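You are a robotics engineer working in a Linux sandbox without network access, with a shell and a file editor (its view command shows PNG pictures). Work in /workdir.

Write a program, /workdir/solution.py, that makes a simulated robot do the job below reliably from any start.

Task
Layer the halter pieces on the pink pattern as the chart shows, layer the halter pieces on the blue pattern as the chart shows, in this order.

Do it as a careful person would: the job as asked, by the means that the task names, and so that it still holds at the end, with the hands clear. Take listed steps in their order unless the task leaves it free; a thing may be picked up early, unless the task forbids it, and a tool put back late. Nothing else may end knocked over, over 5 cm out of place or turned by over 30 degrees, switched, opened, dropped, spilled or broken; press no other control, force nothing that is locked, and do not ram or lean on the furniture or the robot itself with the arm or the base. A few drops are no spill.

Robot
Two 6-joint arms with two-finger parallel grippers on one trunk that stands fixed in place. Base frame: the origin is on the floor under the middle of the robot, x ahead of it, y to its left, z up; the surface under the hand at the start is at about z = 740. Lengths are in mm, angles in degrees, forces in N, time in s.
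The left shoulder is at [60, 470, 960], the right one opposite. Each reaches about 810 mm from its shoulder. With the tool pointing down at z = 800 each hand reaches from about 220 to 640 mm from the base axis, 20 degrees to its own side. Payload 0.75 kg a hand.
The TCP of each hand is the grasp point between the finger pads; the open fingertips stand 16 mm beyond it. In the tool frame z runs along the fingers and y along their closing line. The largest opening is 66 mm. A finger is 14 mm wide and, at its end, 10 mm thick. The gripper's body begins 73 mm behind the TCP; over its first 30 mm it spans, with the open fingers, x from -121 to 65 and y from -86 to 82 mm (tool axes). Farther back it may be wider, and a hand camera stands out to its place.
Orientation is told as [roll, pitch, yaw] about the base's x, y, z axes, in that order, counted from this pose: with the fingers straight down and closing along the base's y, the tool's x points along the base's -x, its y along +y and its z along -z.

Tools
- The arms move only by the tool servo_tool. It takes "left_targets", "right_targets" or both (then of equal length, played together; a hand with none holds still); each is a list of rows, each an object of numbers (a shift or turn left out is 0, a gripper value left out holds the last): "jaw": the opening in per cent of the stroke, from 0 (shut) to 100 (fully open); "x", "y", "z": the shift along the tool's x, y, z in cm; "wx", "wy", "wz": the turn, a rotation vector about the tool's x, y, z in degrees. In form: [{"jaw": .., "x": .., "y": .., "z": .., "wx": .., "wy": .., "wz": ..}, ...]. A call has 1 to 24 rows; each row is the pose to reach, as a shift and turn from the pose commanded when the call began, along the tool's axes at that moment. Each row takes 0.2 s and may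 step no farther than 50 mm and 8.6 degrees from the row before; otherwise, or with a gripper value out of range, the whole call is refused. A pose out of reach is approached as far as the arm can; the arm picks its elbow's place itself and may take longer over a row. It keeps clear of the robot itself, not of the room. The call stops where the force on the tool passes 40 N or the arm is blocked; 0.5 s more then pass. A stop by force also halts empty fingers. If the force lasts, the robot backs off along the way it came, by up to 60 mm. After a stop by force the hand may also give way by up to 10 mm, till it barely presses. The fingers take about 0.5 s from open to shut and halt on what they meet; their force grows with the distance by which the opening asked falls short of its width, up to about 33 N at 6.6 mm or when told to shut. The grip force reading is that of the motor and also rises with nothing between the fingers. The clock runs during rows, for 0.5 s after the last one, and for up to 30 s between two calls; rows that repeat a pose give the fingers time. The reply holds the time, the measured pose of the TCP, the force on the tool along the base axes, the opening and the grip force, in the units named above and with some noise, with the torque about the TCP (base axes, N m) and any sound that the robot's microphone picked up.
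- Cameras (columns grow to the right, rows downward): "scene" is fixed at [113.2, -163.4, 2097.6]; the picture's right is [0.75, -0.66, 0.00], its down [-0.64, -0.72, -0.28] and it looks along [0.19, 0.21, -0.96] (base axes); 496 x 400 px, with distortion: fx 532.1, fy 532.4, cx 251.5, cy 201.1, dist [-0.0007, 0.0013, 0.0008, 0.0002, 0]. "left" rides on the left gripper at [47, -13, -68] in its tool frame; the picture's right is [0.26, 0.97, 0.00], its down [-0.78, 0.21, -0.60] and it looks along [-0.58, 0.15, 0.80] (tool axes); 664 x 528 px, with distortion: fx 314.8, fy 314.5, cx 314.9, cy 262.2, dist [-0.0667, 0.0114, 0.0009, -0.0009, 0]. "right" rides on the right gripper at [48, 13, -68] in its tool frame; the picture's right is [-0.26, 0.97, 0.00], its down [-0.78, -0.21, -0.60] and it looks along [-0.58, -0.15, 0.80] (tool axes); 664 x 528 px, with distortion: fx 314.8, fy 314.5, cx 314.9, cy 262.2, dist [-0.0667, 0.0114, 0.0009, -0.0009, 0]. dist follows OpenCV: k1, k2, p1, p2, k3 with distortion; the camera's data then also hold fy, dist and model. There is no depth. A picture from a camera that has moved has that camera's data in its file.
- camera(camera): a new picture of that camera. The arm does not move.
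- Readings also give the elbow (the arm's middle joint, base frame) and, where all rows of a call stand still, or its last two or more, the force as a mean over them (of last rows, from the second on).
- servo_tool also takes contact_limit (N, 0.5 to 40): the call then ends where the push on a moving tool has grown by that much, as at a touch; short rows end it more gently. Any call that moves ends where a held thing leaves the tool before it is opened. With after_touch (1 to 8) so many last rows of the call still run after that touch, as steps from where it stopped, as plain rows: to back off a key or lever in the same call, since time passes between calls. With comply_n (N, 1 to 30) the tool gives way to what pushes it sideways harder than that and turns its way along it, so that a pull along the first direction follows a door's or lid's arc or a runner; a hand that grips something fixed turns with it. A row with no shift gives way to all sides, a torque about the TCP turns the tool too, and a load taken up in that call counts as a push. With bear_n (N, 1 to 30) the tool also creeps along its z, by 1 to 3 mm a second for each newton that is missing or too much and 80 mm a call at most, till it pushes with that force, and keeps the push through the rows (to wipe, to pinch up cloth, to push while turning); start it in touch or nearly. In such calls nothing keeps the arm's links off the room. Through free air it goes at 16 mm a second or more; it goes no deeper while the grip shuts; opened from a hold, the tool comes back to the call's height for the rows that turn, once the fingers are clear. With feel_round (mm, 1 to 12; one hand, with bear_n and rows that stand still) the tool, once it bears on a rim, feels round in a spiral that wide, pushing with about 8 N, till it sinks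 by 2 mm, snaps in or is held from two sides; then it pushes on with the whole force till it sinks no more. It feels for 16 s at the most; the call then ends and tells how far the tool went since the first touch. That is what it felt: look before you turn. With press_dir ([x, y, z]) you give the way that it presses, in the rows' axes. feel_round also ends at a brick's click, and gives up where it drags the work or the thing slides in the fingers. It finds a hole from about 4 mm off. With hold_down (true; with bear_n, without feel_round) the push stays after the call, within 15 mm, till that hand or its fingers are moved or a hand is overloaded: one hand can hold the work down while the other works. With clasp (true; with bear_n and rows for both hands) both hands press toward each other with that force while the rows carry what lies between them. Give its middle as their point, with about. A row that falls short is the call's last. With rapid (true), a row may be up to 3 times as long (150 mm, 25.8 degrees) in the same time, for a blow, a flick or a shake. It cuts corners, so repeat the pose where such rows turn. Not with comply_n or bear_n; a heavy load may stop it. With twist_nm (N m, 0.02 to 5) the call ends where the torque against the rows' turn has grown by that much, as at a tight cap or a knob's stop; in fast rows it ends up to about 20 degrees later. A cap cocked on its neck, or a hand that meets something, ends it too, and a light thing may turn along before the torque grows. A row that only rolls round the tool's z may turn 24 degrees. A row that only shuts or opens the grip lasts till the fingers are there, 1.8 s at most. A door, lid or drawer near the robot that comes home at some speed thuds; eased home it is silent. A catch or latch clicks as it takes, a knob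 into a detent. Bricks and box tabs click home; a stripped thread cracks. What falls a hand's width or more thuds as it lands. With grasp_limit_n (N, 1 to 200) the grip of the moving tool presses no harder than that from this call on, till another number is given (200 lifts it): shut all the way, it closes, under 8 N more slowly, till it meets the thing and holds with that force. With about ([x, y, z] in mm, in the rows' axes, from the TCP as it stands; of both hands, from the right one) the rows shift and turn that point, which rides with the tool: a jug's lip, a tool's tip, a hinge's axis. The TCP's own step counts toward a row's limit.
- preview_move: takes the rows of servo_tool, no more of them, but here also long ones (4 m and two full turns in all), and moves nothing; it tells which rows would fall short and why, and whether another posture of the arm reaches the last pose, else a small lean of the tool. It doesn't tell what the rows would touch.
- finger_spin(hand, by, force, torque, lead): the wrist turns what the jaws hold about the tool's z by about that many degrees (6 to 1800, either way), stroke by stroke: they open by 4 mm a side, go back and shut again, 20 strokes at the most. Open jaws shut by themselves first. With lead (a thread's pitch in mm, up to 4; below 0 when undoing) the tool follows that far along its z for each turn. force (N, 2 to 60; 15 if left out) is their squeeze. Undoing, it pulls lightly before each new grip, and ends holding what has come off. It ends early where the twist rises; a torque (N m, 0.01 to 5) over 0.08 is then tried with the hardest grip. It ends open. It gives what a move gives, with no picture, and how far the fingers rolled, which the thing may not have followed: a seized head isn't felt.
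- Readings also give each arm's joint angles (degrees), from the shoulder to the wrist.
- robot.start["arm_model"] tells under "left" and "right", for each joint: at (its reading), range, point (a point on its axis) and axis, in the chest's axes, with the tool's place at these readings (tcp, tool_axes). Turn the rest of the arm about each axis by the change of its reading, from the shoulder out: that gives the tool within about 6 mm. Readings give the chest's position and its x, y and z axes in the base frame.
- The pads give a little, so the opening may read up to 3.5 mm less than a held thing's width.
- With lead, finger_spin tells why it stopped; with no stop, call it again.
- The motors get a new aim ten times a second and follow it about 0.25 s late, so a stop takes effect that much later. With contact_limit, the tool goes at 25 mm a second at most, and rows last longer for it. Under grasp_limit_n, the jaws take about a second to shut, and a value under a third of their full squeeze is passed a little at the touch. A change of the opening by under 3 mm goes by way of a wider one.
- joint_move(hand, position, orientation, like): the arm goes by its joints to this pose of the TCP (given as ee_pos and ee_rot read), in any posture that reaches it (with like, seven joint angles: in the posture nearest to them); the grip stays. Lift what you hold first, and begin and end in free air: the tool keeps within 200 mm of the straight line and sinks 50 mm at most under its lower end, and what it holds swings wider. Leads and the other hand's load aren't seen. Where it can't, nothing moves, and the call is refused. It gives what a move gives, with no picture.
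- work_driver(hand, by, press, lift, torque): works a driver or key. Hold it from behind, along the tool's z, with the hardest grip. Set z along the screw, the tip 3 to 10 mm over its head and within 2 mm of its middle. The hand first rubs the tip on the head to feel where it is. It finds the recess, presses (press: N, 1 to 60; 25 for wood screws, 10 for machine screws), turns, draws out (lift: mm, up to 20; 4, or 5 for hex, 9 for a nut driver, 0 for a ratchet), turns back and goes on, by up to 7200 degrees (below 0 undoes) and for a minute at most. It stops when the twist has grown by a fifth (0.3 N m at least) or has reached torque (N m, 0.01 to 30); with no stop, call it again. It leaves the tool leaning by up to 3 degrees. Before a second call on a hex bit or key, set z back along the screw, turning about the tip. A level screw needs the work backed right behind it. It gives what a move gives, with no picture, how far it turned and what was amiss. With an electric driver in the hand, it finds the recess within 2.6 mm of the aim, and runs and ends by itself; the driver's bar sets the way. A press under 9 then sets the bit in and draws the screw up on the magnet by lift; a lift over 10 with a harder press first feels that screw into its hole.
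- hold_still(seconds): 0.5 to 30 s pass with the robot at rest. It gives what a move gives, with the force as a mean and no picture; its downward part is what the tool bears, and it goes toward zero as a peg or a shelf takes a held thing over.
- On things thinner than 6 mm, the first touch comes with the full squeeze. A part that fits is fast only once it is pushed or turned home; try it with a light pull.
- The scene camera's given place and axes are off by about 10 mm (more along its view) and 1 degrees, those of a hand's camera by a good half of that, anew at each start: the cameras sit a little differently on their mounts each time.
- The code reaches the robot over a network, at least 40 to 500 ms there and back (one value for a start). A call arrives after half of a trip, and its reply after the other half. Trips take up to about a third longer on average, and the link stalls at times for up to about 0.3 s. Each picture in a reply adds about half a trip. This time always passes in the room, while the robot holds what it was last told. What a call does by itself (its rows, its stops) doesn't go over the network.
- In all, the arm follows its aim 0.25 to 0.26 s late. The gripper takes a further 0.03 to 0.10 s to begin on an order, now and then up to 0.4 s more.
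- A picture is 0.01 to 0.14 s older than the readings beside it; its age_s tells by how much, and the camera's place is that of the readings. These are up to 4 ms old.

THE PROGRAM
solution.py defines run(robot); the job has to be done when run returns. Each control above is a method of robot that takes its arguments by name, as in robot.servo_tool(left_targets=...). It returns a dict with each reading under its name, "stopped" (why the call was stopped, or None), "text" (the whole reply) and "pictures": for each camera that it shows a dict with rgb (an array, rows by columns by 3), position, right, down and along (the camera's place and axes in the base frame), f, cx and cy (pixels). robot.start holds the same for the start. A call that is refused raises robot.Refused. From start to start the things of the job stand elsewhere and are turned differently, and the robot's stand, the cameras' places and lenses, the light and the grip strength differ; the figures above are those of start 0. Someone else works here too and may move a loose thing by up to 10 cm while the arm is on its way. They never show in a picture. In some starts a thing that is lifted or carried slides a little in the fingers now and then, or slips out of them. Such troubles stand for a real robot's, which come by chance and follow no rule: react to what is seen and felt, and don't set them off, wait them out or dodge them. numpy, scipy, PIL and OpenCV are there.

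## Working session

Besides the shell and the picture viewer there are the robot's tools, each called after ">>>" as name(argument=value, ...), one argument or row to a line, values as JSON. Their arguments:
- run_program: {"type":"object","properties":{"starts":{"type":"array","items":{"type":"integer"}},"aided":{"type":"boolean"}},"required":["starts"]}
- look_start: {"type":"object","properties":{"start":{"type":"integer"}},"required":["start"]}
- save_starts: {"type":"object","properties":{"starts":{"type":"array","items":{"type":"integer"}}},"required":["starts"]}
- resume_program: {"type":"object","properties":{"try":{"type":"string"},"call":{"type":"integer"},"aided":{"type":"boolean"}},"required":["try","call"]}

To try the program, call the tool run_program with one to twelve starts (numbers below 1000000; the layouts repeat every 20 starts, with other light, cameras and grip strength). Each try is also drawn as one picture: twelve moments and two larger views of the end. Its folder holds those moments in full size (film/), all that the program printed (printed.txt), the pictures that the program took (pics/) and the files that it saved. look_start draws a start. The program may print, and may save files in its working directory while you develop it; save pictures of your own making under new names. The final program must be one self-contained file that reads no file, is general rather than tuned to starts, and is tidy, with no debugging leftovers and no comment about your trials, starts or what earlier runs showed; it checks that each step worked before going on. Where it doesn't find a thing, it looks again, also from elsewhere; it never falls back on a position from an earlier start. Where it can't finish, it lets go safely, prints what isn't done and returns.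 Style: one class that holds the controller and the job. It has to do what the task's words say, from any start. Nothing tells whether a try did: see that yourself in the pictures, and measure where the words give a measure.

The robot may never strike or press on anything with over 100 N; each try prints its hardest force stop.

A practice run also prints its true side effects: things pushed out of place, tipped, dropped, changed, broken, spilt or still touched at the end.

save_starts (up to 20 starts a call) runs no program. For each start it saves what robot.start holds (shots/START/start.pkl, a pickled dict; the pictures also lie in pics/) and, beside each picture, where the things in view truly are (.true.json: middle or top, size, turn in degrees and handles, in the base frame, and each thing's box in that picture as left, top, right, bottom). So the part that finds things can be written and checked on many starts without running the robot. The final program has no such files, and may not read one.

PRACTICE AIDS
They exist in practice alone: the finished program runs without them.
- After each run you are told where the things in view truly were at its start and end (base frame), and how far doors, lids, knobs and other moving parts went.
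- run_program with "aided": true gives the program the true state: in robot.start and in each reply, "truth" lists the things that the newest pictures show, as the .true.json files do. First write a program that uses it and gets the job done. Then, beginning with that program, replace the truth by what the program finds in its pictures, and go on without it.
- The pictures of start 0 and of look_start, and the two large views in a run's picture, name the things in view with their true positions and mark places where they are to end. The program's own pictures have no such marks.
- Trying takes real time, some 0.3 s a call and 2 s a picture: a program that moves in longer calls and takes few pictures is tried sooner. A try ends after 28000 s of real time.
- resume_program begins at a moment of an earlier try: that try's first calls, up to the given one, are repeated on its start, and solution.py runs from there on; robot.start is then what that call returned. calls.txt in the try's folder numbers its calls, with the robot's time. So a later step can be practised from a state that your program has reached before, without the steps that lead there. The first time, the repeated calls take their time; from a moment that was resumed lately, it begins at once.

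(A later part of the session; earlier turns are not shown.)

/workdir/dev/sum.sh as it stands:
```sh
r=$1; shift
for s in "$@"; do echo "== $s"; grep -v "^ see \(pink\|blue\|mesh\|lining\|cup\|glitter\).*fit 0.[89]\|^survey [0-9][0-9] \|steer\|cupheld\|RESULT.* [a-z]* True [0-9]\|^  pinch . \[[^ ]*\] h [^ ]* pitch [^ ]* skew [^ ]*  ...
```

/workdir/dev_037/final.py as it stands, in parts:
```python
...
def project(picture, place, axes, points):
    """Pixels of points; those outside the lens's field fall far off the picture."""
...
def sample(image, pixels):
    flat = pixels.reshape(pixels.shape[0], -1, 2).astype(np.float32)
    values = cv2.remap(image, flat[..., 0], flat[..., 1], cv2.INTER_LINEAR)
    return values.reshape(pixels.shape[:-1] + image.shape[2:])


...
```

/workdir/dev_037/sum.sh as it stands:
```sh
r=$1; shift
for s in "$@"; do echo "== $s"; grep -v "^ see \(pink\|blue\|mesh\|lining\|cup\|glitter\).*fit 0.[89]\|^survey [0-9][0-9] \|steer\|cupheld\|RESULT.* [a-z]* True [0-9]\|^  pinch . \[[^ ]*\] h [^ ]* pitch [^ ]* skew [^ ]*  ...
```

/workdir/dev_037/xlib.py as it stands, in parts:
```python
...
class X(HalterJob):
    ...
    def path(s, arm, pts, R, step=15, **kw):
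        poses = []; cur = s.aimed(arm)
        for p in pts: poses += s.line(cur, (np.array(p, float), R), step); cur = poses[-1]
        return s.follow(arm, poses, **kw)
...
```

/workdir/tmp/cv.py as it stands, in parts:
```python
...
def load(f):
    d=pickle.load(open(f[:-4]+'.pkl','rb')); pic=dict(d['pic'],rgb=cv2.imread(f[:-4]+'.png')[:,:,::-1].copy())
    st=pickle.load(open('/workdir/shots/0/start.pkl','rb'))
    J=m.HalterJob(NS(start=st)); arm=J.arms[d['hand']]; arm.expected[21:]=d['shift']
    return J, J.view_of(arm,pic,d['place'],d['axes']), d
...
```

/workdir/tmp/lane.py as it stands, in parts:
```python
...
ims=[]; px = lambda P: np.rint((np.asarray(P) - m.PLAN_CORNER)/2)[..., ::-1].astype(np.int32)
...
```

```bash
cd /workdir && sed -n 1,330p dev/p1.py
```

```text
"""Layers the halter pieces on the pink pattern and then on the blue one.

Lengths are in mm and angles in radians. A hand's pose is the middle between its fingertips with the tool's
axes. Places are told in the frame of the cutting mat's grid, which lies close to the robot's base frame.
"""
import itertools
from types import SimpleNamespace

import cv2
import numpy as np
from scipy import ndimage
from scipy.spatial.transform import Rotation

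HANDS = ("left", "right")
PATTERNS = ("pink", "blue")
LAYERS = ("gold", "mesh", "lining", "cup")
JOINTS = [0, 1, 3, 4, 5, 6]
UP = np.array([0.0, 0.0, 1.0])
DOWNWARD = np.diag([-1.0, 1.0, -1.0])
STROKE = 66.0
TIP = np.array([3.8, 0.0, 16.0])
WRIST, REACH = 216.0, 583.0  # from the fingertips to the wrist, and from there to the shoulder at most
WRIST_TURN = np.radians(168)
STANCES = np.radians(sorted(itertools.product((0, 8, -8, 16, -16), range(24, -40, -6)),
                            key=lambda stance: 1.3 * abs(stance[0]) + abs(stance[1])))
FRICTION = np.radians([[-0.15, -1.4, -0.4, -0.17, -0.35, -0.25], [0.15, 0.95, 0.4, 0.17, 0.35, 0.25]])

# Silhouette of a fingertip, from the middle of its end: pairs of points along three edges.
FINGER_EDGES = np.array([[[3.5, 0, 0], [-3.5, 0, 0]], [[-5.4, 0.1, -1.2], [-15.4, 2.8, -30]],
                         [[11.2, 14.4, -30], [5.2, 2.4, -1.2]]])

MAT_Z = 749.0
CARRY_Z = 935.0
STAND_X, STAND_Z = 160.0, 818.0  # the front edge and the top of the robot's own stand
GRID = np.array([19.95, 19.96])

# Half of a cloth piece's outline, from the apex round to the middle of the base.
HALF_OUTLINE = np.array([[75, 0], [71.6, 5], [66.4, 10], [53.4, 20], [38.3, 30], [21.1, 40], [2.2, 50],
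                         [-19.3, 60], [-31.7, 65], [-46.3, 70], [-54.6, 72], [-63, 73], [-64.8, 70],
                         [-67.1, 65], [-68.7, 60], [-70.8, 50], [-72.3, 40], [-74.1, 20], [-74.8, 0]])
OUTLINE = np.vstack([HALF_OUTLINE, HALF_OUTLINE[-2:0:-1] * [1, -1]])
APEX = np.array([75.0, 0.0])
CENTROID = np.array([-17.0, 0.0])
AXLE = np.array([-45.0, 0.0])  # the point of a dragged piece that doesn't slide sideways
CLOTH_THICKNESS = 1.4

# Poses within a piece that put the apex, the left corner or the right corner (index -1) in the apex's place.
CORNERS = np.array([[0.0, 0.0, 0.0], [-23.0, 9.5, 2.133], [-23.0, -9.5, -2.133]])
PATTERN_Z = MAT_Z + 4

# The hand's height and lean in a tow, and its lead over the piece's middle; the same when a piece is turned over.
TOW_HEIGHT, TOW_LEAN, TOW_LEAD = 42.0, np.radians(30), 50.0
FLIP_HEIGHT, FLIP_LEAN, FLIP_LEAD = 60.0, np.radians(20), 38.0
TOW_LAG, BEND_LAG = 2.5, 0.045  # how far a piece stays behind a tow, and behind its bend
FLIP_GAIN = 19.0  # how far beyond its former base a turned piece comes to lie
FAIR_TOW = 150.0  # the cost up to which a tow needs no other one before it
LAY_HEIGHT = 9.0
PARALLAX = 1.8  # how much nearer a piece looks to the watching camera than it lies
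FINGER_ROOM = APEX + [[x, y] for x in (-12, -2) for y in (-34, -24, 24, 34)]

# Logarithms of colours against the mat's: red less green, blue less green, green; and the speckle.
TONES = {"mat": (0.0, 0.0, 0.0, 0.02), "glitter": (0.39, -0.15, 0.3, 0.03), "plain": (0.41, -0.43, -0.04, 0.005),
         "mesh": (0.31, 0.09, 0.58, 0.003), "lining": (0.48, -0.04, 0.21, 0.004), "cup": (0.32, 0.12, -0.58, 0.01),
         "pink": (0.68, 0.26, 0.16, 0.004), "blue": (0.02, 0.35, 0.29, 0.004)}
TONE_SPREAD = np.array([0.06, 0.06, 0.3, 0.012])
FACES = {"gold": ("glitter", "plain"), "mesh": ("mesh",), "lining": ("lining",), "cup": ("cup",),
         "pink": ("pink",), "blue": ("blue",)}
SIZES = {"gold": 1.0, "mesh": 1.0, "lining": 1.0, "cup": 0.722, "pink": 1.067, "blue": 1.067}

# The plan is a picture of the work area from above.
PLAN_CORNER, PLAN_CELL, PLAN_SHAPE = np.array([130.0, -700.0]), 2.0, (300, 700)


def rotation(vector):
    return Rotation.from_rotvec(vector).as_matrix()


def rotvec(matrix):
    return Rotation.from_matrix(matrix).as_rotvec()


def unit(v):
    return v / np.linalg.norm(v, axis=-1, keepdims=True)


def wrap(value, period=2 * np.pi):
    return (value + period / 2) % period - period / 2


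def turned(points, angle):
    c, s = np.cos(angle), np.sin(angle)
    return np.asarray(points) @ np.array([[c, s], [-s, c]])


def placed(points, pose):
    return turned(points, pose[2]) + pose[:2]


def within(points, pose):
    return turned(np.asarray(points) - pose[:2], -pose[2])


def joined(pose, part):
    return np.r_[placed(part[:2], pose), pose[2] + part[2]]


def inverse(pose):
    return np.r_[-turned(pose[:2], -pose[2]), -pose[2]]


def along(points, poses):
    """Points of a piece in each of its poses."""
    cos, sin, (x, y) = np.cos(poses[:, 2:]), np.sin(poses[:, 2:]), points.T
    return np.stack([cos * x - sin * y, sin * x + cos * y], -1) + poses[:, None, :2]


def trailing(axles, headings):
    """The poses of a piece from the places of its axle."""
    return np.column_stack([axles - AXLE[0] * np.column_stack([np.cos(headings), np.sin(headings)]), headings])


def slack(height):
    """How far a corner comes back toward the piece when it is lifted."""
    return np.interp(height, [10, 25, 50, 60, 80, 100], [0, 5, 21, 30, 48, 67])


def raised(points, z):
    points = np.asarray(points, float)
    return np.concatenate([points, np.broadcast_to(z, points.shape[:-1])[..., None]], -1)


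def tool_axes(yaw, tilt=0.0):
    """Fingers down, turned about the vertical, then tilted about their closing line."""
    return rotation(UP * yaw) @ rotation([0, tilt, 0]) @ DOWNWARD


def camera_axes(picture):
    u, _, v = np.linalg.svd(np.column_stack([picture["right"], picture["down"], picture["along"]]))
    return u @ v


def project(picture, place, axes, points):
    """Pixels of points; those outside the lens's field fall far off the picture."""
    local = (points - place) @ axes
    depth = np.maximum(local[..., 2], 1e-3)
    x, y = local[..., 0] / depth, local[..., 1] / depth
    k1, k2, p1, p2, k3 = picture.get("dist", np.zeros(5))
    r2 = np.minimum(x * x + y * y, 4.0)
    radial = 1 + r2 * (k1 + r2 * (k2 + r2 * k3))
    u = picture["f"] * (x * radial + 2 * p1 * x * y + p2 * (r2 + 2 * x * x)) + picture["cx"]
    v = picture.get("fy", picture["f"]) * (y * radial + p1 * (r2 + 2 * y * y) + 2 * p2 * x * y) + picture["cy"]
    return np.where((r2 < 4.0)[..., None], np.stack([u, v], -1), -1e3)


def rays(picture, pixels):
    lens = np.array([[picture["f"], 0, picture["cx"]], [0, picture.get("fy", picture["f"]), picture["cy"]], [0, 0, 1]])
    flat = cv2.undistortPointsIter(np.asarray(pixels, float).reshape(-1, 1, 2), lens,
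                                   np.asarray(picture.get("dist", np.zeros(5)), float), None, None, (3, 20, 1e-9))
    return raised(flat.reshape(-1, 2), 1.0)


def sample(image, pixels):
    flat = pixels.reshape(pixels.shape[0], -1, 2).astype(np.float32)
    values = cv2.remap(image, flat[..., 0], flat[..., 1], cv2.INTER_LINEAR)
    return values.reshape(pixels.shape[:-1] + image.shape[2:])


def rim(outline, count):
    """Evenly spaced points on a closed outline, with their outward normals."""
    closed = np.vstack([outline, outline[:1]])
    run = np.r_[0, np.cumsum(np.linalg.norm(np.diff(closed, axis=0), axis=1))]
    at = (np.arange(count) + 0.5) * run[-1] / count
    side = np.searchsorted(run, at) - 1
    along = unit(closed[side + 1] - closed[side])
    return closed[side] + along * (at - run[side])[:, None], np.column_stack([along[:, 1], -along[:, 0]])


TIPS = along(APEX[None], CORNERS)[:, 0]
BODY = np.vstack([rim(OUTLINE, 30)[0], rim((OUTLINE + CENTROID) / 2, 15)[0]])


class GiveUp(Exception):
    """A step cannot be done."""


class Dropped(GiveUp):
    """What was held has left the fingers."""


class HalterJob:
    def __init__(self, robot):
        self.robot = robot
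        self.state = robot.start
        self.arms = {hand: self.describe_arm(hand) for hand in HANDS}
        self.grid_origin = None
        self.cells = PLAN_CORNER + PLAN_CELL * np.stack(np.indices(PLAN_SHAPE), -1)
        self.plan = np.full(PLAN_SHAPE, -1)
        self.plan_worth = np.zeros(PLAN_SHAPE)
        self.stacks = {}
        self.just_turned = False

    # ---------------------------------------------------------------- kinematics

    def describe_arm(self, hand):
        model, chest = self.state["arm_model"][hand], np.array(self.state["chest position"])
        picture = self.state["pictures"][hand]
        tcp, axes = self.read_pose(hand)
        u, _, v = np.linalg.svd(np.array(model["tool_axes"]).T)
        arm = SimpleNamespace(
            name=hand, home=np.radians(model["at"])[JOINTS], limits=np.radians(model["range"] + np.array([2, -2]))[JOINTS],
            points=np.array(model["point"])[JOINTS] + chest, pivots=unit(np.array(model["axis"])[JOINTS]),
            tcp=np.array(model["tcp"]) + chest, axes=u @ v, side=1.0 if hand == "left" else -1.0,
            mount=axes.T @ (picture["position"] - tcp), mount_axes=axes.T @ camera_axes(picture),
            errors=np.zeros(24), expected=np.zeros(24), sightings=[], tip=TIP.copy(),
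            band=FRICTION.copy(), slide=np.full(6, 0.5),
            command=(tcp, axes), jaw=STROKE, turn=np.zeros(3), mat=np.array([86.0, 114.0, 100.0]), load=None)
        arm.q = arm.aim = arm.home
        return arm

    def read_pose(self, hand):
        turn = Rotation.from_euler("xyz", self.state[hand + "_ee_rot"], degrees=True).as_matrix()
        return np.array(self.state[hand + "_ee_pos"], float), turn @ DOWNWARD

    @staticmethod
    def chain(arm, q):
        """The TCP, the tool's axes, and the joints' axes and places, as the robot itself reckons them."""
        axes, shift, pivots, points = np.eye(3), np.zeros(3), np.empty((6, 3)), np.empty((6, 3))
        for i, turn in enumerate(rotation(arm.pivots * (q - arm.home)[:, None])):
            pivots[i], points[i] = axes @ arm.pivots[i], axes @ arm.points[i] + shift
            axes = axes @ turn
            shift = points[i] - axes @ arm.points[i]
        return axes @ arm.tcp + shift, axes @ arm.axes, pivots, points

    def true_chain(self, arm, q):
        """The same with the arm's errors: joint offsets, sag, and the turn and shift of its foot."""
        tcp, _, pivots, points = self.chain(arm, q)
        load = np.cross(pivots, tcp - points)[:, 2] / 400
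        tcp, axes, pivots, points = self.chain(arm, q + arm.errors[:6] + arm.errors[6:12] * load)
        turn, foot = rotation(arm.errors[12:15]), arm.points[1]
        shift = foot + arm.errors[15:18] - turn @ foot
        return turn @ tcp + shift, turn @ axes, pivots @ turn.T, points @ turn.T + shift, load

    def tip_pose(self, arm, q=None):
        tcp, axes = self.true_chain(arm, arm.q if q is None else q)[:2]
        return tcp + axes @ (arm.tip + arm.errors[21:] - arm.expected[21:]), axes

    def camera_pose(self, arm, q):
        tcp, axes = self.true_chain(arm, q)[:2]
        return tcp + axes @ (arm.mount + arm.errors[21:]), axes @ rotation(arm.errors[18:21]) @ arm.mount_axes

    def solve(self, arm, place, axes, seed, as_read=False):
        """Joint readings for a pose of the fingertips, or of the TCP as read; and how far they miss it."""
        q, limits = seed.copy(), arm.limits + [[-np.inf, np.inf] if as_read else [0, 0]]
        beyond = limits + np.outer(np.arange(6) == 5, [-0.4, 0.4])  # at the last joint's stop the hand may stay askew
        for _ in range(40):
            at, now, pivots, points = (self.chain if as_read else self.true_chain)(arm, q)[:4]
            if not as_read:
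                at = at + now @ (arm.tip + arm.errors[21:] - arm.expected[21:])
            miss = np.r_[place - at, 200 * rotvec(axes @ now.T)]
            if np.linalg.norm(miss) < 0.02:
                break
            jacobian = np.vstack([np.cross(pivots, at - points).T, 200 * pivots.T])
            step = np.linalg.solve(jacobian.T @ jacobian + 9 * np.eye(6), jacobian.T @ miss)
            q = np.clip(q + step / max(1, np.abs(step).max() / 0.4), *beyond.T)
        return np.clip(q, *limits.T), np.linalg.norm(miss)

    # ---------------------------------------------------------------- motion

    def note(self, reply):
        self.state = reply
        for arm in self.arms.values():
            seed = np.radians(reply[arm.name + "_joint angles"])[JOINTS]
            arm.q = self.solve(arm, *self.read_pose(arm.name), seed, as_read=True)[0]

    @staticmethod
    def row(command, place, turn, jaw):
        tcp, axes = command
        values = np.r_[axes.T @ (place - tcp) / 10, np.degrees(rotvec(axes.T @ turn)), 100 * jaw / STROKE]
        return dict(zip(("x", "y", "z", "wx", "wy", "wz", "jaw"), values.tolist()))

    def send(self, arm, poses, **options):
        """Plays (TCP, axes, opening) rows as the robot reckons them; returns why it stopped, if it did."""
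        rows, (tcp, axes) = [], arm.command
        for place, turn, jaw in poses:
            spin = rotvec(axes.T @ turn)
            parts = int(max(np.linalg.norm(place - tcp) / 48, np.linalg.norm(spin) / np.radians(8.3))) + 1
            rows += [(tcp + (place - tcp) * k / parts, axes @ rotation(spin * k / parts), jaw)
                     for k in range(1, parts + 1)]
            tcp, axes = place, turn
        for first in range(0, len(rows), 24):
            part = rows[first:first + 24]
            targets = [self.row(arm.command, *pose) for pose in part]
            self.note(self.robot.servo_tool(**{arm.name + "_targets": targets}, **options))
            arm.command, arm.jaw = part[-1][:2], part[-1][2]
            stopped = self.state["stopped"] or ("out of reach" in self.state["text"] and "the pose is out of reach")
            if stopped:
                self.start_afresh(arm)
                return stopped
        return None

    def start_afresh(self, arm):
        """After a stop the robot takes the measured pose for the commanded one."""
        arm.command, arm.aim, arm.slide = self.read_pose(arm.name), arm.q, np.full(6, 0.5)

    def led(self, arm):
        """The pose to command: each joint's aim is led by its friction, toward the way it last moved."""
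        return self.chain(arm, arm.aim + arm.band[0] + arm.slide * (arm.band[1] - arm.band[0]))[:2]

    @staticmethod
    def learn_friction(arm):
        short = arm.aim - arm.q
        share = np.where(arm.slide == 1, [[0.4], [1]], np.where(arm.slide == 0, [[1], [0.4]], 0.4))
        band = np.clip(arm.band + share * short, -0.07, 0.07)
        width = np.clip(band[1] - band[0], 0.4 * np.ptp(FRICTION, axis=0), 3 * np.ptp(FRICTION, axis=0))
        held = band[0] + arm.slide * (band[1] - band[0])
        arm.band = np.array([held - arm.slide * width, held + (1 - arm.slide) * width])

    def follow(self, arm, poses, jaw=None, rest=1, touching=False, **options):
        """Runs the fingertips through poses, a row each."""
        aims, rows = [arm.aim], []
        for place, axes in poses:
            q, miss = self.solve(arm, place, axes, aims[-1])
            if miss > 3:
                raise GiveUp(f"the {arm.name} hand cannot reach {np.round(place)}")
            aims.append(q)
        for q in aims[1:]:
            arm.slide = np.clip(arm.slide + 3 * (q - arm.aim) / (arm.band[1] - arm.band[0]), 0, 1)
            arm.aim = q
            rows.append((*self.led(arm), arm.jaw if jaw is None else jaw))
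        stopped = self.send(arm, rows + rows[-1:] * rest, **options)
```

```bash
cd /workdir && sed -n 330,575p dev/p1.py
```

```text
        stopped = self.send(arm, rows + rows[-1:] * rest, **options)
        if rest and not touching and not stopped:
            self.learn_friction(arm)
        return stopped

    @staticmethod
    def line(start, end, step=35.0, turn=0.12):
        spin = rotvec(start[1].T @ end[1])
        count = int(max(np.linalg.norm(end[0] - start[0]) / step, np.linalg.norm(spin) / turn)) + 1
        return [(start[0] + (end[0] - start[0]) * k / count, start[1] @ rotation(spin * k / count))
                for k in range(1, count + 1)]

    def aimed(self, arm):
        return self.tip_pose(arm, arm.aim)

    def move(self, arm, place, axes=None, step=35.0, **options):
        start = self.aimed(arm)
        end = np.asarray(place, float), start[1] if axes is None else axes
        return self.follow(arm, self.line(start, end, step), **options)

    def nudge(self, arm, way):
        """A short step of the aim, with the joints' friction overcome at once. Returns where the fingertips get to."""
        place, axes = self.aimed(arm)
        step = self.solve(arm, place + way, axes, arm.aim)[0] - arm.aim
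        arm.slide = np.where(np.abs(step) > 0.05 * np.abs(step).max(), step > 0, arm.slide).astype(float)
        arm.aim = arm.aim + step
        stopped = self.send(arm, [(*self.led(arm), arm.jaw)])
        if stopped:
            raise GiveUp(f"the {arm.name} hand was stopped: {stopped[:90]}")
        return self.tip_pose(arm)[0]

    def settle(self, arm, near=0.8, tries=4):
        """Urges on each joint that friction holds short of its aim."""
        for _ in range(tries):
            if np.linalg.norm(self.tip_pose(arm)[0] - self.aimed(arm)[0]) < near:
                break
            short = arm.aim - arm.q
            arm.slide = np.where(np.abs(short) > np.radians(0.07), short > 0, arm.slide).astype(float)
            self.send(arm, [(*self.led(arm), arm.jaw)] * 2)
            self.learn_friction(arm)

    @staticmethod
    def stretch(arm, place, axes):
        return np.linalg.norm(place - WRIST * axes[:, 2] - arm.points[1])

    @staticmethod
    def outward(arm, point):
        """The distance and the bearing of a point from an arm's shoulder, seen from above."""
        x, y = np.asarray(point)[:2] - arm.points[1, :2]
        return np.hypot(x, y), np.arctan2(y, x)

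    def leaned(self, arm, place, yaw=0.0, pitch=0.0, roll=0.0):
        """The tool's axes, leaned toward the shoulder as far as the reach demands."""
        axes = rotation([roll, 0, 0]) @ tool_axes(yaw, pitch)
        hinge = np.cross(UP, unit((arm.points[1] - place) * [1, 1, 0]))
        for angle in np.radians(np.arange(55)):
            if self.stretch(arm, place, rotation(hinge * angle) @ axes) < REACH:
                return rotation(hinge * angle) @ axes
        raise GiveUp(f"the {arm.name} hand cannot reach {np.round(place)}")

    def travel(self, arm, *stops, step=30.0, **options):
        """Goes through stops of (x, y, z, yaw, pitch, roll); angles left out are 0."""
        way = np.r_[self.aimed(arm)[0], arm.turn][None]
        for stop in stops:
            stop = np.r_[stop, np.zeros(6 - len(stop))]
            count = int(max(np.linalg.norm((stop - way[-1])[:3]) / step, np.abs(stop - way[-1])[3:].max() / 0.12)) + 1
            way = np.vstack([way, np.linspace(way[-1], stop, count + 1)[1:]])
        for _ in range(2):
            stopped = self.follow(arm, [(row[:3], self.leaned(arm, row[:3], *row[3:])) for row in way[1:]], **options)
            reached = np.linalg.norm(way[:-1, :3] - self.tip_pose(arm)[0], axis=1).argmin() if stopped else -1
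            arm.turn, way = way[reached, 3:], way[reached:]
            if arm.load and self.state[arm.name + "_opening"] < 0.6:
                raise Dropped(f"the {arm.load} piece slipped from the fingers")
            if not stopped:
                return
        raise GiveUp(f"the {arm.name} hand was stopped: {stopped[:90]}")

    def cross(self, arm, stop, **options):
        """Rises first, and goes to a stop over everything on the table."""
        place = self.aimed(arm)[0]
        rise = [np.r_[max(place[0], STAND_X + 60), place[1], 860, arm.turn]] if place[2] < 850 else []
        self.travel(arm, *rise, stop, **options)

    def park(self, arm):
        if np.linalg.norm(self.aimed(arm)[0] - [330, 420 * arm.side, 960]) > 5:
            self.cross(arm, [330, 420 * arm.side, 960], step=45, rest=0)

    def other(self, arm):
        return self.arms[HANDS[arm.side > 0]]

    def grip(self, arm, opening, **options):
        self.note(self.robot.servo_tool(**{arm.name + "_targets": [{"jaw": 100 * opening / STROKE}]}, **options))
        arm.jaw = opening
        if self.state["stopped"]:
            self.start_afresh(arm)

    # ---------------------------------------------------------------- calibration

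    def look(self, arm):
        """A picture from a hand at rest, with the camera's true pose; the mat's grid refines the arm's errors."""
        picture = self.robot.camera(camera=arm.name)["pictures"][arm.name]
        axes = camera_axes(picture) @ arm.mount_axes.T
        q = self.solve(arm, picture["position"] - axes @ arm.mount, axes, arm.q, as_read=True)[0]
        arm.q = q
        return self.register(arm, picture, q)

    def register(self, arm, picture, q):
        place, axes = self.camera_pose(arm, q)
        found = self.fit_grid(picture, place, axes, sure=len(arm.sightings) >= 3)
        if found is not None:
            axes, height, node = found
            if self.grid_origin is None:
                self.grid_origin = place[:2] + node
            place = np.r_[place[:2] + wrap(self.grid_origin - place[:2] - node, GRID), MAT_Z + height]
            arm.sightings.append((q, place, axes))
            self.calibrate(arm)
        return self.view_of(arm, picture, place, axes)

    def calibrate(self, arm):
        spread = np.r_[np.radians([0.6, 0.5, 0.5, 3, 3, 3]), np.radians([0.4] * 6), np.radians([0.3] * 3), [6, 6, 3],
                       np.radians([0.4] * 3), [1.5] * 3]
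        scale = np.r_[[1 / 0.3] * 3, [1 / np.radians(0.06)] * 3]
        for _ in range(3):
            normal, pull = np.diag(spread ** -2.0), (arm.expected - arm.errors) / spread ** 2
            for q, place, axes in arm.sightings[:6] + arm.sightings[6:][-24:]:
                _, tool, pivots, points, load = self.true_chain(arm, q)
                at, now = self.camera_pose(arm, q)
                joints = np.vstack([np.cross(pivots, at - points).T, pivots.T])
                foot = np.vstack([np.cross(np.eye(3), at - points[1]).T, np.eye(3)])
                zero = np.zeros((3, 3))
                jacobian = np.hstack([joints, joints * load, foot, np.eye(6, 3), np.block([[zero, tool], [tool, zero]])])
                jacobian *= scale[:, None]
                miss = np.r_[place - at, rotvec(axes @ now.T)] * scale
                weight = 1 / np.sqrt(1 + miss @ miss / 50)
                normal += weight * jacobian.T @ jacobian
                pull += weight * jacobian.T @ miss
            arm.errors = arm.errors + np.linalg.solve(normal, pull)

    @staticmethod
    def mat_mask(rgb):
        red, green, blue = cv2.split(cv2.GaussianBlur(rgb.astype(np.float32), (0, 0), 1.5) + 4)
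        return (green > 1.12 * red) & (green > 0.97 * blue) & (green > 35)

    def grid_lines(self, rgb):
        """Pixels on thin bright lines of the mat, with the lines' directions and strengths."""
        mat = cv2.erode(self.mat_mask(rgb).astype(np.uint8), np.ones((7, 7), np.uint8)) > 0
        light = cv2.GaussianBlur(np.log(rgb.astype(np.float32).sum(2) + 30), (0, 0), 1.2)
        gx, gy = cv2.Sobel(light, -1, 1, 0) / 8, cv2.Sobel(light, -1, 0, 1) / 8
        xx, yy, xy = (cv2.Sobel(light, -1, *order) / 4 for order in ((2, 0), (0, 2), (1, 1)))
        a, b = (yy - xx) / 2, -xy
        strength = np.hypot(a, b) - (xx + yy) / 2
        across = np.arctan2(b, a) / 2
        offset = (gx * np.cos(across) + gy * np.sin(across)) / np.maximum(strength, 1e-6)
        ridge = mat & (xx + yy < 0) & (strength > 0.002)
        mean_a, mean_b, total = (cv2.GaussianBlur(v * strength * ridge, (0, 0), 2.5) for v in (a, b, np.hypot(a, b)))
        straight = np.hypot(mean_a, mean_b) / (total + 1e-12)
        v, u = np.nonzero(ridge & (np.abs(offset) < 0.6) & (straight > 0.7))
        best = np.argsort(-(strength * straight)[v, u])[:5000]
        v, u = v[best], u[best]
        pixels = np.column_stack([u + offset[v, u] * np.cos(across[v, u]), v + offset[v, u] * np.sin(across[v, u])])
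        angle = np.arctan2(mean_b[v, u], mean_a[v, u]) / 2
        return pixels, np.column_stack([-np.sin(angle), np.cos(angle)]), strength[v, u]

    def fit_grid(self, picture, place, axes, sure):
        """The camera's axes, its height and the way to a grid node under it, or None without a clear grid."""
        pixels, along, strength = self.grid_lines(picture["rgb"])
        if len(pixels) < 400:
            return None
        sight = unit(rays(picture, pixels))
        planes = unit(np.cross(sight, rays(picture, pixels + along)))
        near = (sight @ axes[2]) < -0.45
        if near.sum() < 400:
            return None
        sight, planes = sight[near], planes[near]
        trust = np.minimum(strength[near] / np.percentile(strength[near], 70), 1)
        each = np.arange(len(sight))

        # Each line's plane of sight holds one of the grid's two directions.
        askew = np.abs((planes @ axes.T)[:, :2]) / np.sqrt(np.maximum(1 - (sight @ axes.T)[:, :2] ** 2, 0.05))
        across = 1 - askew.argmin(1)
        trust = trust * (askew.min(1) < (0.15 if sure else 0.25))

        # Under the right turn and height the lines fall evenly spaced; their phase gives the node.
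        span, few = np.radians([0] if sure else np.arange(-7.5, 8, 1.25)), np.nonzero(trust)[0][::1 if sure else 5]
        heights = place[2] - MAT_Z + np.arange(-6, 7) * (0.5 if sure else 2.0)
        members, best = np.eye(2, dtype=np.float32)[across[few]] * trust[few, None].astype(np.float32), -1
        for turn in rotation(np.stack(np.meshgrid(span, span, span), -1).reshape(-1, 3)) @ axes:
            seen = sight[few] @ turn.T
            slope = seen[np.arange(len(few)), across[few]] / -seen[:, 2] / GRID[across[few]]
            phase = np.outer(2 * np.pi * heights, slope).astype(np.float32)
            sums = np.cos(phase) @ members + 1j * (np.sin(phase) @ members)
            score = np.abs(sums).sum(1)
            if score.max() > best:
                best, axes, height = score.max(), turn, heights[score.argmax()]
                node = np.angle(sums[score.argmax()]) / (2 * np.pi) * GRID

        for width in (4, 3, 2, 1.5, 1, 0.8, 0.8, 0.8):
            seen = sight @ axes.T
            hit = seen * (height / -seen[:, 2:])
            slant = np.eye(3)[across] + np.outer(hit[each, across] / height, UP)
            pixel = np.linalg.norm((slant @ axes)[:, :2], axis=1) * (hit @ axes[:, 2]) / picture["f"]
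            miss = wrap(hit[each, across] - node[across], GRID[across]) / pixel
            jacobian = np.column_stack([np.cross(hit, slant), slant[:, 2], -np.eye(2)[across]]) / pixel[:, None]
            weight = trust / (1 + (miss / width) ** 2) ** 2
            normal = jacobian.T * weight @ jacobian + 1e-3 * np.eye(6)
            step = -np.linalg.solve(normal, jacobian.T * weight @ miss)
            axes, height, node = rotation(step[:3]) @ axes, height + step[3], node + step[4:]
        doubt = np.sqrt(np.diag(np.linalg.inv(normal)))
        if trust[np.abs(miss) < 1].sum() < 0.6 * trust.sum() or doubt[3:].max() > 0.7:
            return None
        return axes, height, node

    def find_fingertips(self, arm, picture, opening):
        """Fits the fingertips' silhouettes, which tells how the camera sits on its mount; returns the fit's share."""
        steps = [np.linspace(0, 1, n)[:, None] for n in (6, 20, 20)]
        half = np.vstack([a + (b - a) * t for (a, b), t in zip(FINGER_EDGES, steps)]) + [0, opening / 2, 0]
        runs = np.vstack([np.tile(unit(b - a), (len(t), 1)) for (a, b), t in zip(FINGER_EDGES, steps)])
        points, runs = np.vstack([half, half * [1, -1, 1]]) + TIP, np.vstack([runs, runs * [-1, 1, -1]])

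        def seen(shift, where=points):
            return project(picture, arm.mount + shift, arm.mount_axes, where)

        def normals_at(shift):
            along = unit(seen(shift, points + runs) - seen(shift))
            return np.column_stack([-along[:, 1], along[:, 0]])

        light = cv2.GaussianBlur(picture["rgb"].max(2).astype(np.float32), (0, 0), 0.9)
        shifts = np.stack(np.meshgrid(*[np.arange(-20, 21, 1.33)] * 3), -1).reshape(-1, 1, 3)
        pixels, normals, level = seen(shifts), normals_at(np.zeros(3)), np.log(light + 15)
        contrast = sample(level, pixels + 3.5 * normals) - sample(level, pixels - 3.5 * normals)
        shift = shifts[np.argmax(np.clip(contrast, -0.4, 0.4).mean(1)), 0]
        for span in (5, 3, 2, 2):
            pixels, normals, t = seen(shift), normals_at(shift), np.arange(-span, span, 0.1)
            probe = pixels[:, None] + t[:, None] * normals[:, None]
            rise = sample(light, probe + 0.7 * normals[:, None]) - sample(light, probe - 0.7 * normals[:, None])
            miss = t[rise.argmax(1)]
            weight = np.clip(rise.max(1) / 10, 0, 1) / (1 + (2 * miss / span) ** 2) ** 2
            jacobian = np.column_stack([((seen(shift + d) - pixels) * normals).sum(1) for d in np.eye(3)])
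            shift = shift + np.linalg.solve(jacobian.T * weight @ jacobian + np.eye(3), jacobian.T * weight @ miss)
        arm.errors[21:] = arm.expected[21:] = shift
        return np.mean((np.abs(miss) < 1.2) & (rise.max(1) > 2))
```

```bash
cd /workdir && ls runs | tail -12; sh dev/sum.sh 037 42 41; ls runs/037_start42 | head -100
```

```text
036_start32
036_start35
037_start40
037_start41
037_start42
037_start43
037_start47
037_start50
037_start52
037_start55
037_start56
037_start59
== 42
 tow flip l 0 facing -1 bend 48.0
 pinch l [-8.1] h 0.7 o 1.8 +2.2/1.4 +0.1/1.8
 see plain l [358.3 498.3] 50.3 fit 0.97 t124 pic 8
 tow home l -1 facing 1 bend -50.2
 there [ 2.1 -1.7] f 0.71 0.92
 pinch l [-5.5] h 0.9 o 1.5 +2.2/1.5 +0.7/1.5
LIES pink plain -5, 3|-8, -5|0, -3 0.78 pic 12
 stroke [-55.6 46.4] [7.7 5.4]
LIES pink plain 0, 0|3, 2|-1, 4 0.74 pic 13
LIES pink mesh 0, -5|2, 0|-3, 0 0.88 pic 23
LIES pink lining -2, -1|1, 3|-6, 0 0.73 pic 33
RESULT pink cup True [-4.6 2.4] 0.2 f 0.96 t391
 tow flip l 0 facing -1 bend 0.0
 there [-0.4 4. ] f 0.86 1.00
 there [3.8 7.1] f 0.63 0.88
 pinch l [-7.8] h 1.0 o 2.2 -1.0/2.2 +2.2/1.7 +0.2/2.2
 see plain l [446. 139.1] 4.2 fit 0.90 t455 pic 45
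 tow home l -1 facing 1 bend -4.3
LIES blue plain -4, 4|4, -10|16, -2 0.16 pic 48
 stroke [-35.9 -52. ] [-15.6 2.4]
LIES blue plain -13, -2|-4, -10|-3, 15 0.17 pic 49
 stroke [-51. -36.5] [ 3.2 -15.4]
LIES blue plain -11, -2|-2, -13|1, 9 0.17 pic 50
 stroke [-49.8 39. ] [ 1.7 12.6]
LIES blue plain -12, 5|0, 3|-4, 23 0.17 pic 51
RESULT blue gold False 578
 see plain r [286.3 -19.3] 112.3 fit 0.37 gone [32 5 1] t578 pic 52
 tow shift l 0 facing -1 bend -72.0
 there [-0. -2.4] f 0.13 0.13
 nopinch 47.8
TROUBLE GiveUp: the gold piece has moved
survey 639 [26, 22] [array([0., 0.]), array([0., 0.])] gold1 mesh2 lini1 cup1 pink0 blue0
 see plain r [286. -19.] 112.5 fit 0.37 gone [32 4 1] t639 pic 56
 tow shift l 0 facing -1 bend -72.0
 there [-0.3 -1.2] f 0.06 0.06
 nopinch 47.3
TROUBLE GiveUp: the gold piece has moved
survey 705 [31, 29] [array([0., 0.]), array([0., 0.])] gold1 mesh2 lini1 cup1 pink0 blue0
 see plain r [285.9 -19.2] 112.4 fit 0.37 gone [32 5 1] t705 pic 60
 tow shift l 0 facing -1 bend -72.0
 there [-0.2 -2.4] f 0.14 0.14
 nopinch 47.5
TROUBLE GiveUp: the gold piece has moved
survey 770 [36, 36] [array([0., 0.]), array([0., 0.])] gold1 mesh2 lini1 cup1 pink0 blue0
 see plain r [286. -19.2] 112.4 fit 0.36 gone [32 5 1] t770 pic 64
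 tow shift l 0 facing -1 bend -72.0
 there [0. 0.] f 0.00 0.00
 nopinch 47.1
TROUBLE GiveUp: the gold piece has moved
survey 835 [41, 43] [array([0., 0.]), array([0., 0.])] gold1 mesh2 lini1 cup1 pink0 blue0
 see plain r [286.1 -19.1] 112.4 fit 0.39 gone [32 5 1] t835 pic 68
 tow shift l 0 facing -1 bend -72.0
 there [0. 0.] f 0.00 0.00
 nopinch 47.4
TROUBLE GiveUp: the gold piece has moved
survey 899 [46, 50] [array([0., 0.]), array([0., 0.])] gold1 mesh2 lini1 cup1 pink0 blue0
 see plain r [286. -19.2] 112.3 fit 0.37 gone [32 5 1] t899 pic 72
 tow shift l 0 facing -1 bend -72.0
 there [-0. -0.] f 0.00 0.00
 nopinch 47.5
TROUBLE GiveUp: the gold piece has moved
survey 963 [51, 57] [array([0., 0.]), array([0., 0.])] gold1 mesh2 lini1 cup1 pink0 blue0
 see plain r [286.2 -19.1] 112.5 fit 0.38 gone [32 4 1] t963 pic 76
 tow shift l 0 facing -1 bend -72.0
 there [-0. -0.] f 0.00 0.00
 nopinch 47.6
TROUBLE GiveUp: the gold piece has moved
survey 1024 [56, 64] [array([0., 0.]), array([0., 0.])] gold1 mesh2 lini1 cup1 pink0 blue0
 see plain r [286.1 -19.3] 112.6 fit 0.38 gone [32 4 1] t1024 pic 80
 tow shift l 0 facing -1 bend -72.0
 there [-0.2 -0.7] f 0.25 0.27
 nopinch 47.5
TROUBLE GiveUp: the gold piece has moved
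survey 1091 [61, 71] [array([0., 0.]), array([0., 0.])] gold1 mesh2 lini1 cup1 pink0 blue0
== 41
 see pink l [309.2 141.1] 0.0 fit 0.78 t58 pic 2
 tow flip l 0 facing -1 bend 48.0
 there [1.7 6.3] f 0.96 1.00
 there [1.1 7.7] f 0.88 0.93
 pinch l [-5.3] h -0.8 o 2.3 -3.7/2.4 -0.7/2.0 +0.1/2.3
 see plain l [362.1 354.9] 54.5 fit 0.35 gone [43 25 2] t145 pic 9
 UNROLL 0
 see plain l [345.7 361.1] 156.2 fit 0.54 gone [39 1 0] t164 pic 10
 tow shift l 1 facing 1 bend -60.0
 see plain l [326.7 296. ] -18.9 fit 0.88 t215 pic 13
 tow shift l 0 facing 1 bend 24.0
 see plain l [358.7 312.8] 3.0 fit 0.89 t260 pic 16
 tow home l -1 facing 1 bend -3.0
LIES pink plain -6, 6|-8, -2|2, 0 0.68 pic 19
 stroke [42.8 4.9] [ 6.2 -6.4]
LIES pink plain -1, -1|0, -4|4, -1 0.66 pic 20
LIES pink mesh 1, 2|1, 3|-1, 2 0.89 pic 30
LIES pink lining 0, -3|1, 3|-2, 2 0.83 pic 40
RESULT pink cup True [-2.1 2.2] 0.8 f 0.95 t521
 tow flip r 0 facing -1 bend 12.0
 see plain r [393.8 -55.7] 10.6 fit 0.98 t564 pic 50
 tow home r -1 facing 1 bend -10.6
LIES blue plain 1, 6|-1, -2|6, 1 0.81 pic 53
LIES blue mesh 1, -3|5, 4|0, 0 0.87 pic 63
LIES blue lining -2, 3|5, 14|-6, 13 0.38 pic 80
 stroke [-53.4 -38.7] [ 5.7 -13.2]
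LIES blue lining -1, 1|0, 0|1, 0 0.89 pic 81
RESULT blue cup True [0.5 1.2] 0.4 f 0.94 t843
calls.txt
film
film.png
log.txt
p_001_survey.npy
p_001_survey.png
p_005_lane.npy
p_005_lane.png
p_009_lane.npy
p_009_lane.png
p_041_lane.npy
p_041_lane.png
p_046_lane.npy
p_046_lane.png
p_053_lane.npy
p_053_lane.png
p_055_survey.npy
p_055_survey.png
p_057_lane.npy
p_057_lane.png
p_059_survey.npy
p_059_survey.png
p_061_lane.npy
p_061_lane.png
p_063_survey.npy
p_063_survey.png
p_065_lane.npy
p_065_lane.png
p_067_survey.npy
p_067_survey.png
p_069_lane.npy
p_069_lane.png
p_071_survey.npy
p_071_survey.png
p_073_lane.npy
p_073_lane.png
p_075_survey.npy
p_075_survey.png
p_077_lane.npy
p_077_lane.png
p_079_survey.npy
p_079_survey.png
p_081_lane.npy
p_081_lane.png
p_083_survey.npy
p_083_survey.png
pics
printed.txt
solution.py
x_002_seepink_left.pkl
x_002_seepink_left.png
x_003_seeblue_right.pkl
x_003_seeblue_right.png
x_004_seegold_left.pkl
x_004_seegold_left.png
x_006_there_left.pkl
x_006_there_left.png
x_007_there_left.pkl
x_007_there_left.png
x_008_seegold_left.pkl
x_008_seegold_left.png
x_010_there_left.pkl
x_010_there_left.png
x_011_there_left.pkl
x_011_there_left.png
x_012_stack_left.pkl
x_012_stack_left.png
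x_013_stack_left.pkl
x_013_stack_left.png
x_014_seemesh_left.pkl
x_014_seemesh_left.png
x_015_there_left.pkl
x_015_there_left.png
x_016_stack_right.pkl
x_016_stack_right.png
x_017_heldmesh_right.pkl
x_017_heldmesh_right.png
x_018_heldmesh_right.pkl
x_018_heldmesh_right.png
x_019_heldmesh_right.pkl
x_019_heldmesh_right.png
x_020_heldmesh_right.pkl
x_020_heldmesh_right.png
x_021_heldmesh_right.pkl
x_021_heldmesh_right.png
x_022_heldmesh_right.pkl
x_022_heldmesh_right.png
x_023_stack_left.pkl
x_023_stack_left.png
x_024_seelining_left.pkl
x_024_seelining_left.png
x_025_there_left.pkl
x_025_there_left.png
x_026_stack_right.pkl
x_026_stack_right.png
x_027_heldlining_right.pkl
x_027_heldlining_right.png
x_028_heldlining_right.pkl
x_028_heldlining_right.png
x_029_heldlining_right.pkl
```

```bash
cd /workdir && cat dev/top.py | head -40; ls runs/037_start42/x_04[2-9]*.png runs/037_start42/x_05[0-4]*.png; python dev/top.py tmp/a.png 4 380 130 runs/037_start42/x_04[2-9]*.png runs/037_start42/x_05[0-4]*.png
```

```text
# top.py out cols size span files... : views from above, centred on the gold
import sys, pickle, cv2, numpy as np; sys.path[:0]=['/workdir/dev']
import final as m
out, cols, size, span = sys.argv[1], int(sys.argv[2]), int(sys.argv[3]), float(sys.argv[4]); ims=[]
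for f in sys.argv[5:]:
    d=pickle.load(open(f[:-4]+'.pkl','rb')); img=cv2.imread(f[:-4]+'.png')
    ray=d['axes']@m.rays(d['pic'],[[332,264]])[0]; c=d['place']+ray*(750-d['place'][2])/ray[2]
    gs=[t for t in d['truth'] or [] if 'gold' in t['name']]
    if gs: c=np.array(min(gs,key=lambda t:np.linalg.norm(np.array(t['centre'][:2])-c[:2]))['centre'],float)
    c[2]=751; g=np.linspace(span,-span,size)
    P=c+g[:,None,None]*np.array([1.,0,0])+g[None,:,None]*np.array([0,1.,0])
    im=m.sample(img,m.project(d['pic'],d['place'],d['axes'],P)); im=(255*(im/255.)**0.8).astype(np.uint8)
    cv2.putText(im,f.split('/')[-2][4:].replace('start','s')+' '+f.split('/')[-1][2:14],(4,14),0,0.45,(0,255,255),1); ims.append(im)
while len(ims)%cols: ims.append(ims[0]*0)
cv2.imwrite(out,np.vstack([np.hstack(ims[i:i+cols]) for i in range(0,len(ims),cols)]))
runs/037_start42/x_042_there_left.png
runs/037_start42/x_043_there_left.png
runs/037_start42/x_044_there_left.png
runs/037_start42/x_045_seegold_left.png
runs/037_start42/x_047_there_left.png
runs/037_start42/x_048_stack_right.png
runs/037_start42/x_049_stack_right.png
runs/037_start42/x_050_stack_right.png
runs/037_start42/x_051_stack_right.png
runs/037_start42/x_052_seegold_right.png
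runs/037_start42/x_054_there_left.png
```

View /workdir/tmp/a.png

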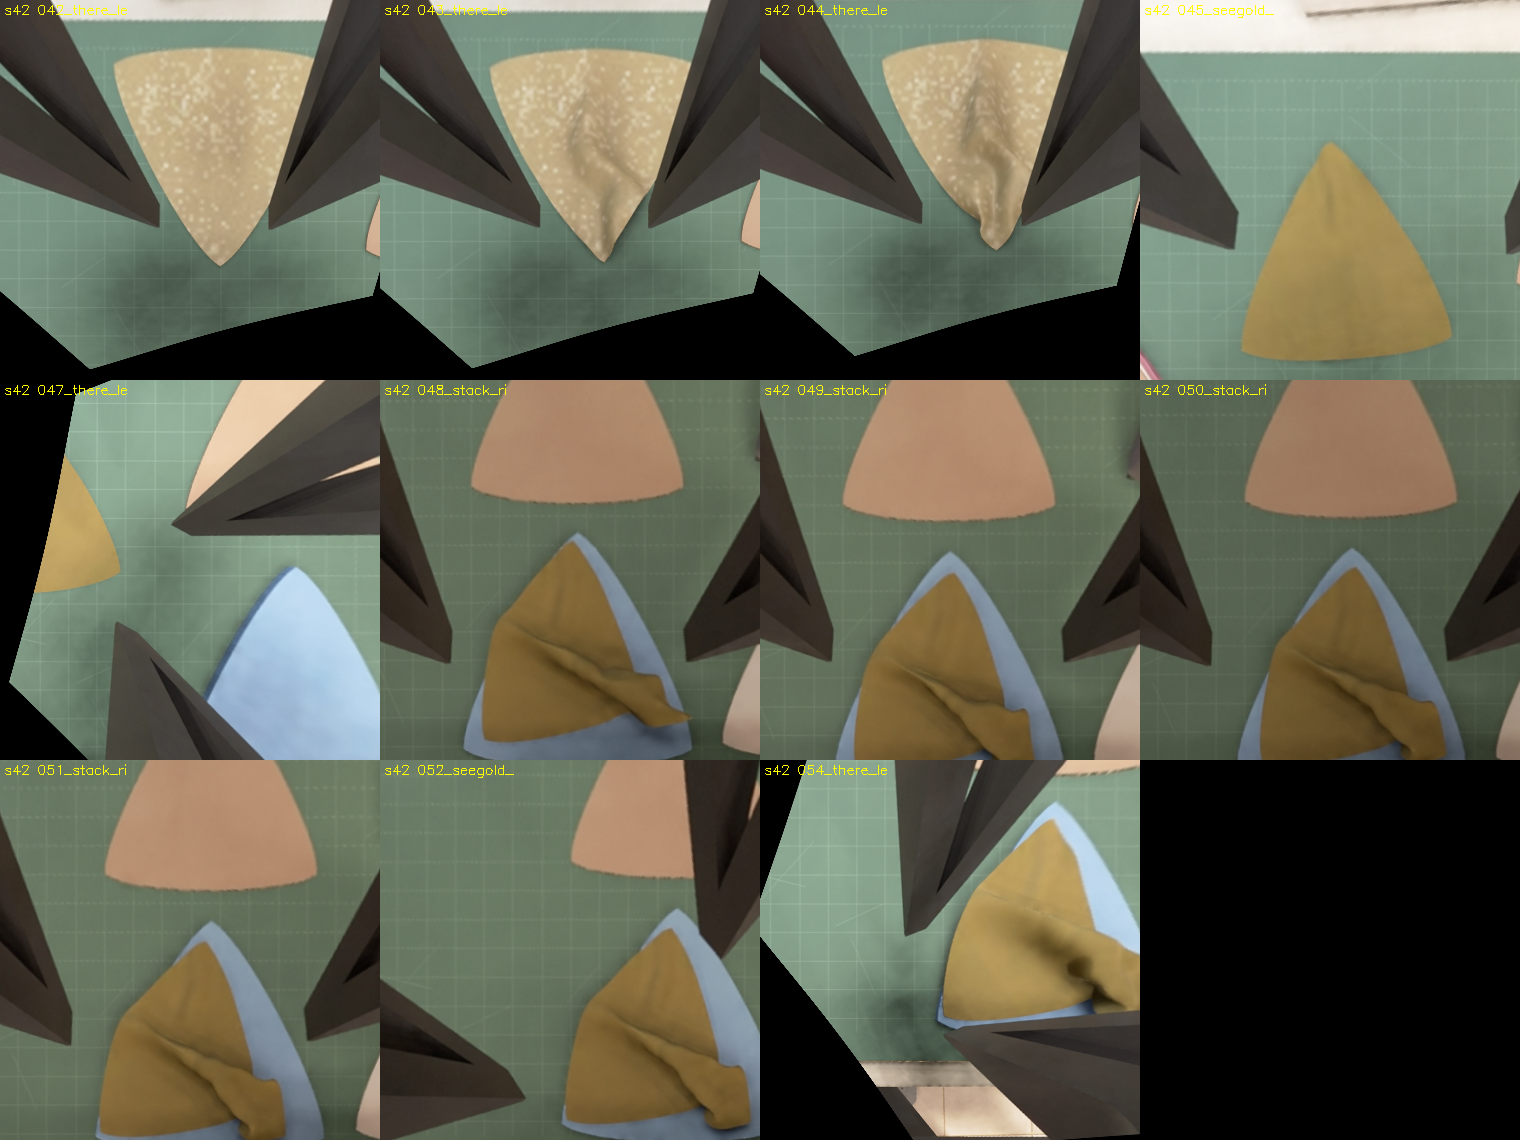

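```bash
cd /workdir && cat > dev/ends.py <<'E'
# ends.py out RUN starts... : the last view of each stack, from above
import sys, glob, pickle, cv2, numpy as np; sys.path[:0]=['/workdir/dev']
import final as m
out, run = sys.argv[1:3]; ims=[]; size, span = 300, 100
for s in sys.argv[3:]:
    last={}
    for f in sorted(glob.glob(f'/workdir/runs/{run}_start{s}/x_*_stack_*.pkl')):
        d=pickle.load(open(f,'rb'))
        for c, st in d['stacks'].items():
            if st['layers']==3: last[c]=f,d
    for c in ('pink','blue'):
        if c not in last: ims.append(np.zeros((size,size,3),np.uint8)); continue
        f,d=last[c]; img=cv2.imread(f[:-4]+'.png'); g=np.linspace(span,-span,size)
        P=np.r_[d['stacks'][c]['pose'][:2],755]+g[:,None,None]*np.array([1.,0,0])+g[None,:,None]*np.array([0,1.,0])
        im=m.sample(img,m.project(d['pic'],d['place'],d['axes'],P)); im=(255*(im/255.)**0.8).astype(np.uint8)
        cv2.putText(im,f's{s} {c}',(4,14),0,0.5,(0,255,255),1); ims.append(im)
cols=6
while len(ims)%cols: ims.append(ims[0]*0)
cv2.imwrite(out,np.vstack([np.hstack(ims[i:i+cols]) for i in range(0,len(ims),cols)]))
E
python dev/ends.py tmp/a.png 037 40 41 43 47 50 52 55 56 59; grep "steer" runs/037_start41/log.txt
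```

```text
  steer -50/-0.5/+5 f59,80 | -30/-0.5/-4 f55,81* | -17/-1.2/-11 f55,89* | -11/-1.6/-9 f60,94* | -3/-1.6/-5 f68,94* | -1/-1.9/-4 f71,96*
  steer -54/+0.2/+3 f56,76 | -29/+0.8/-4 f56,81 | -16/-0.0/-18 f77,78 | -11/-0.3/-15 f81,90* | -5/+0.1/+2 f81,100* | 0/-0.3/-2 f88,100*
  steer -52/+5.5/-3 f62,81 | -37/+6.9/-2 f54,98* | -18/+0.3/-8 f57,90* | -10/+2.8/+13 f65,97 | -4/+4.4/+4 f72,97 | -0/+4.7/+1 f70,98
  steer -55/+7.3/+4 f15,87 | -30/+17.9/+3 f56,95* | -22/+15.0/-9 f62,95 | -11/+12.6/-14 f66,94* | -2/+12.1/+2 f80,99 | -1/+12.3/+2 f79,99
  steer -53/+8.1/+5 f19,87 | -28/+14.4/-2 f66,97* | -21/+12.7/-13 f71,99 | -9/+11.4/-14 f69,98* | -2/+11.5/+1 f73,99 | -1/+11.4/+3 f70,98*
```

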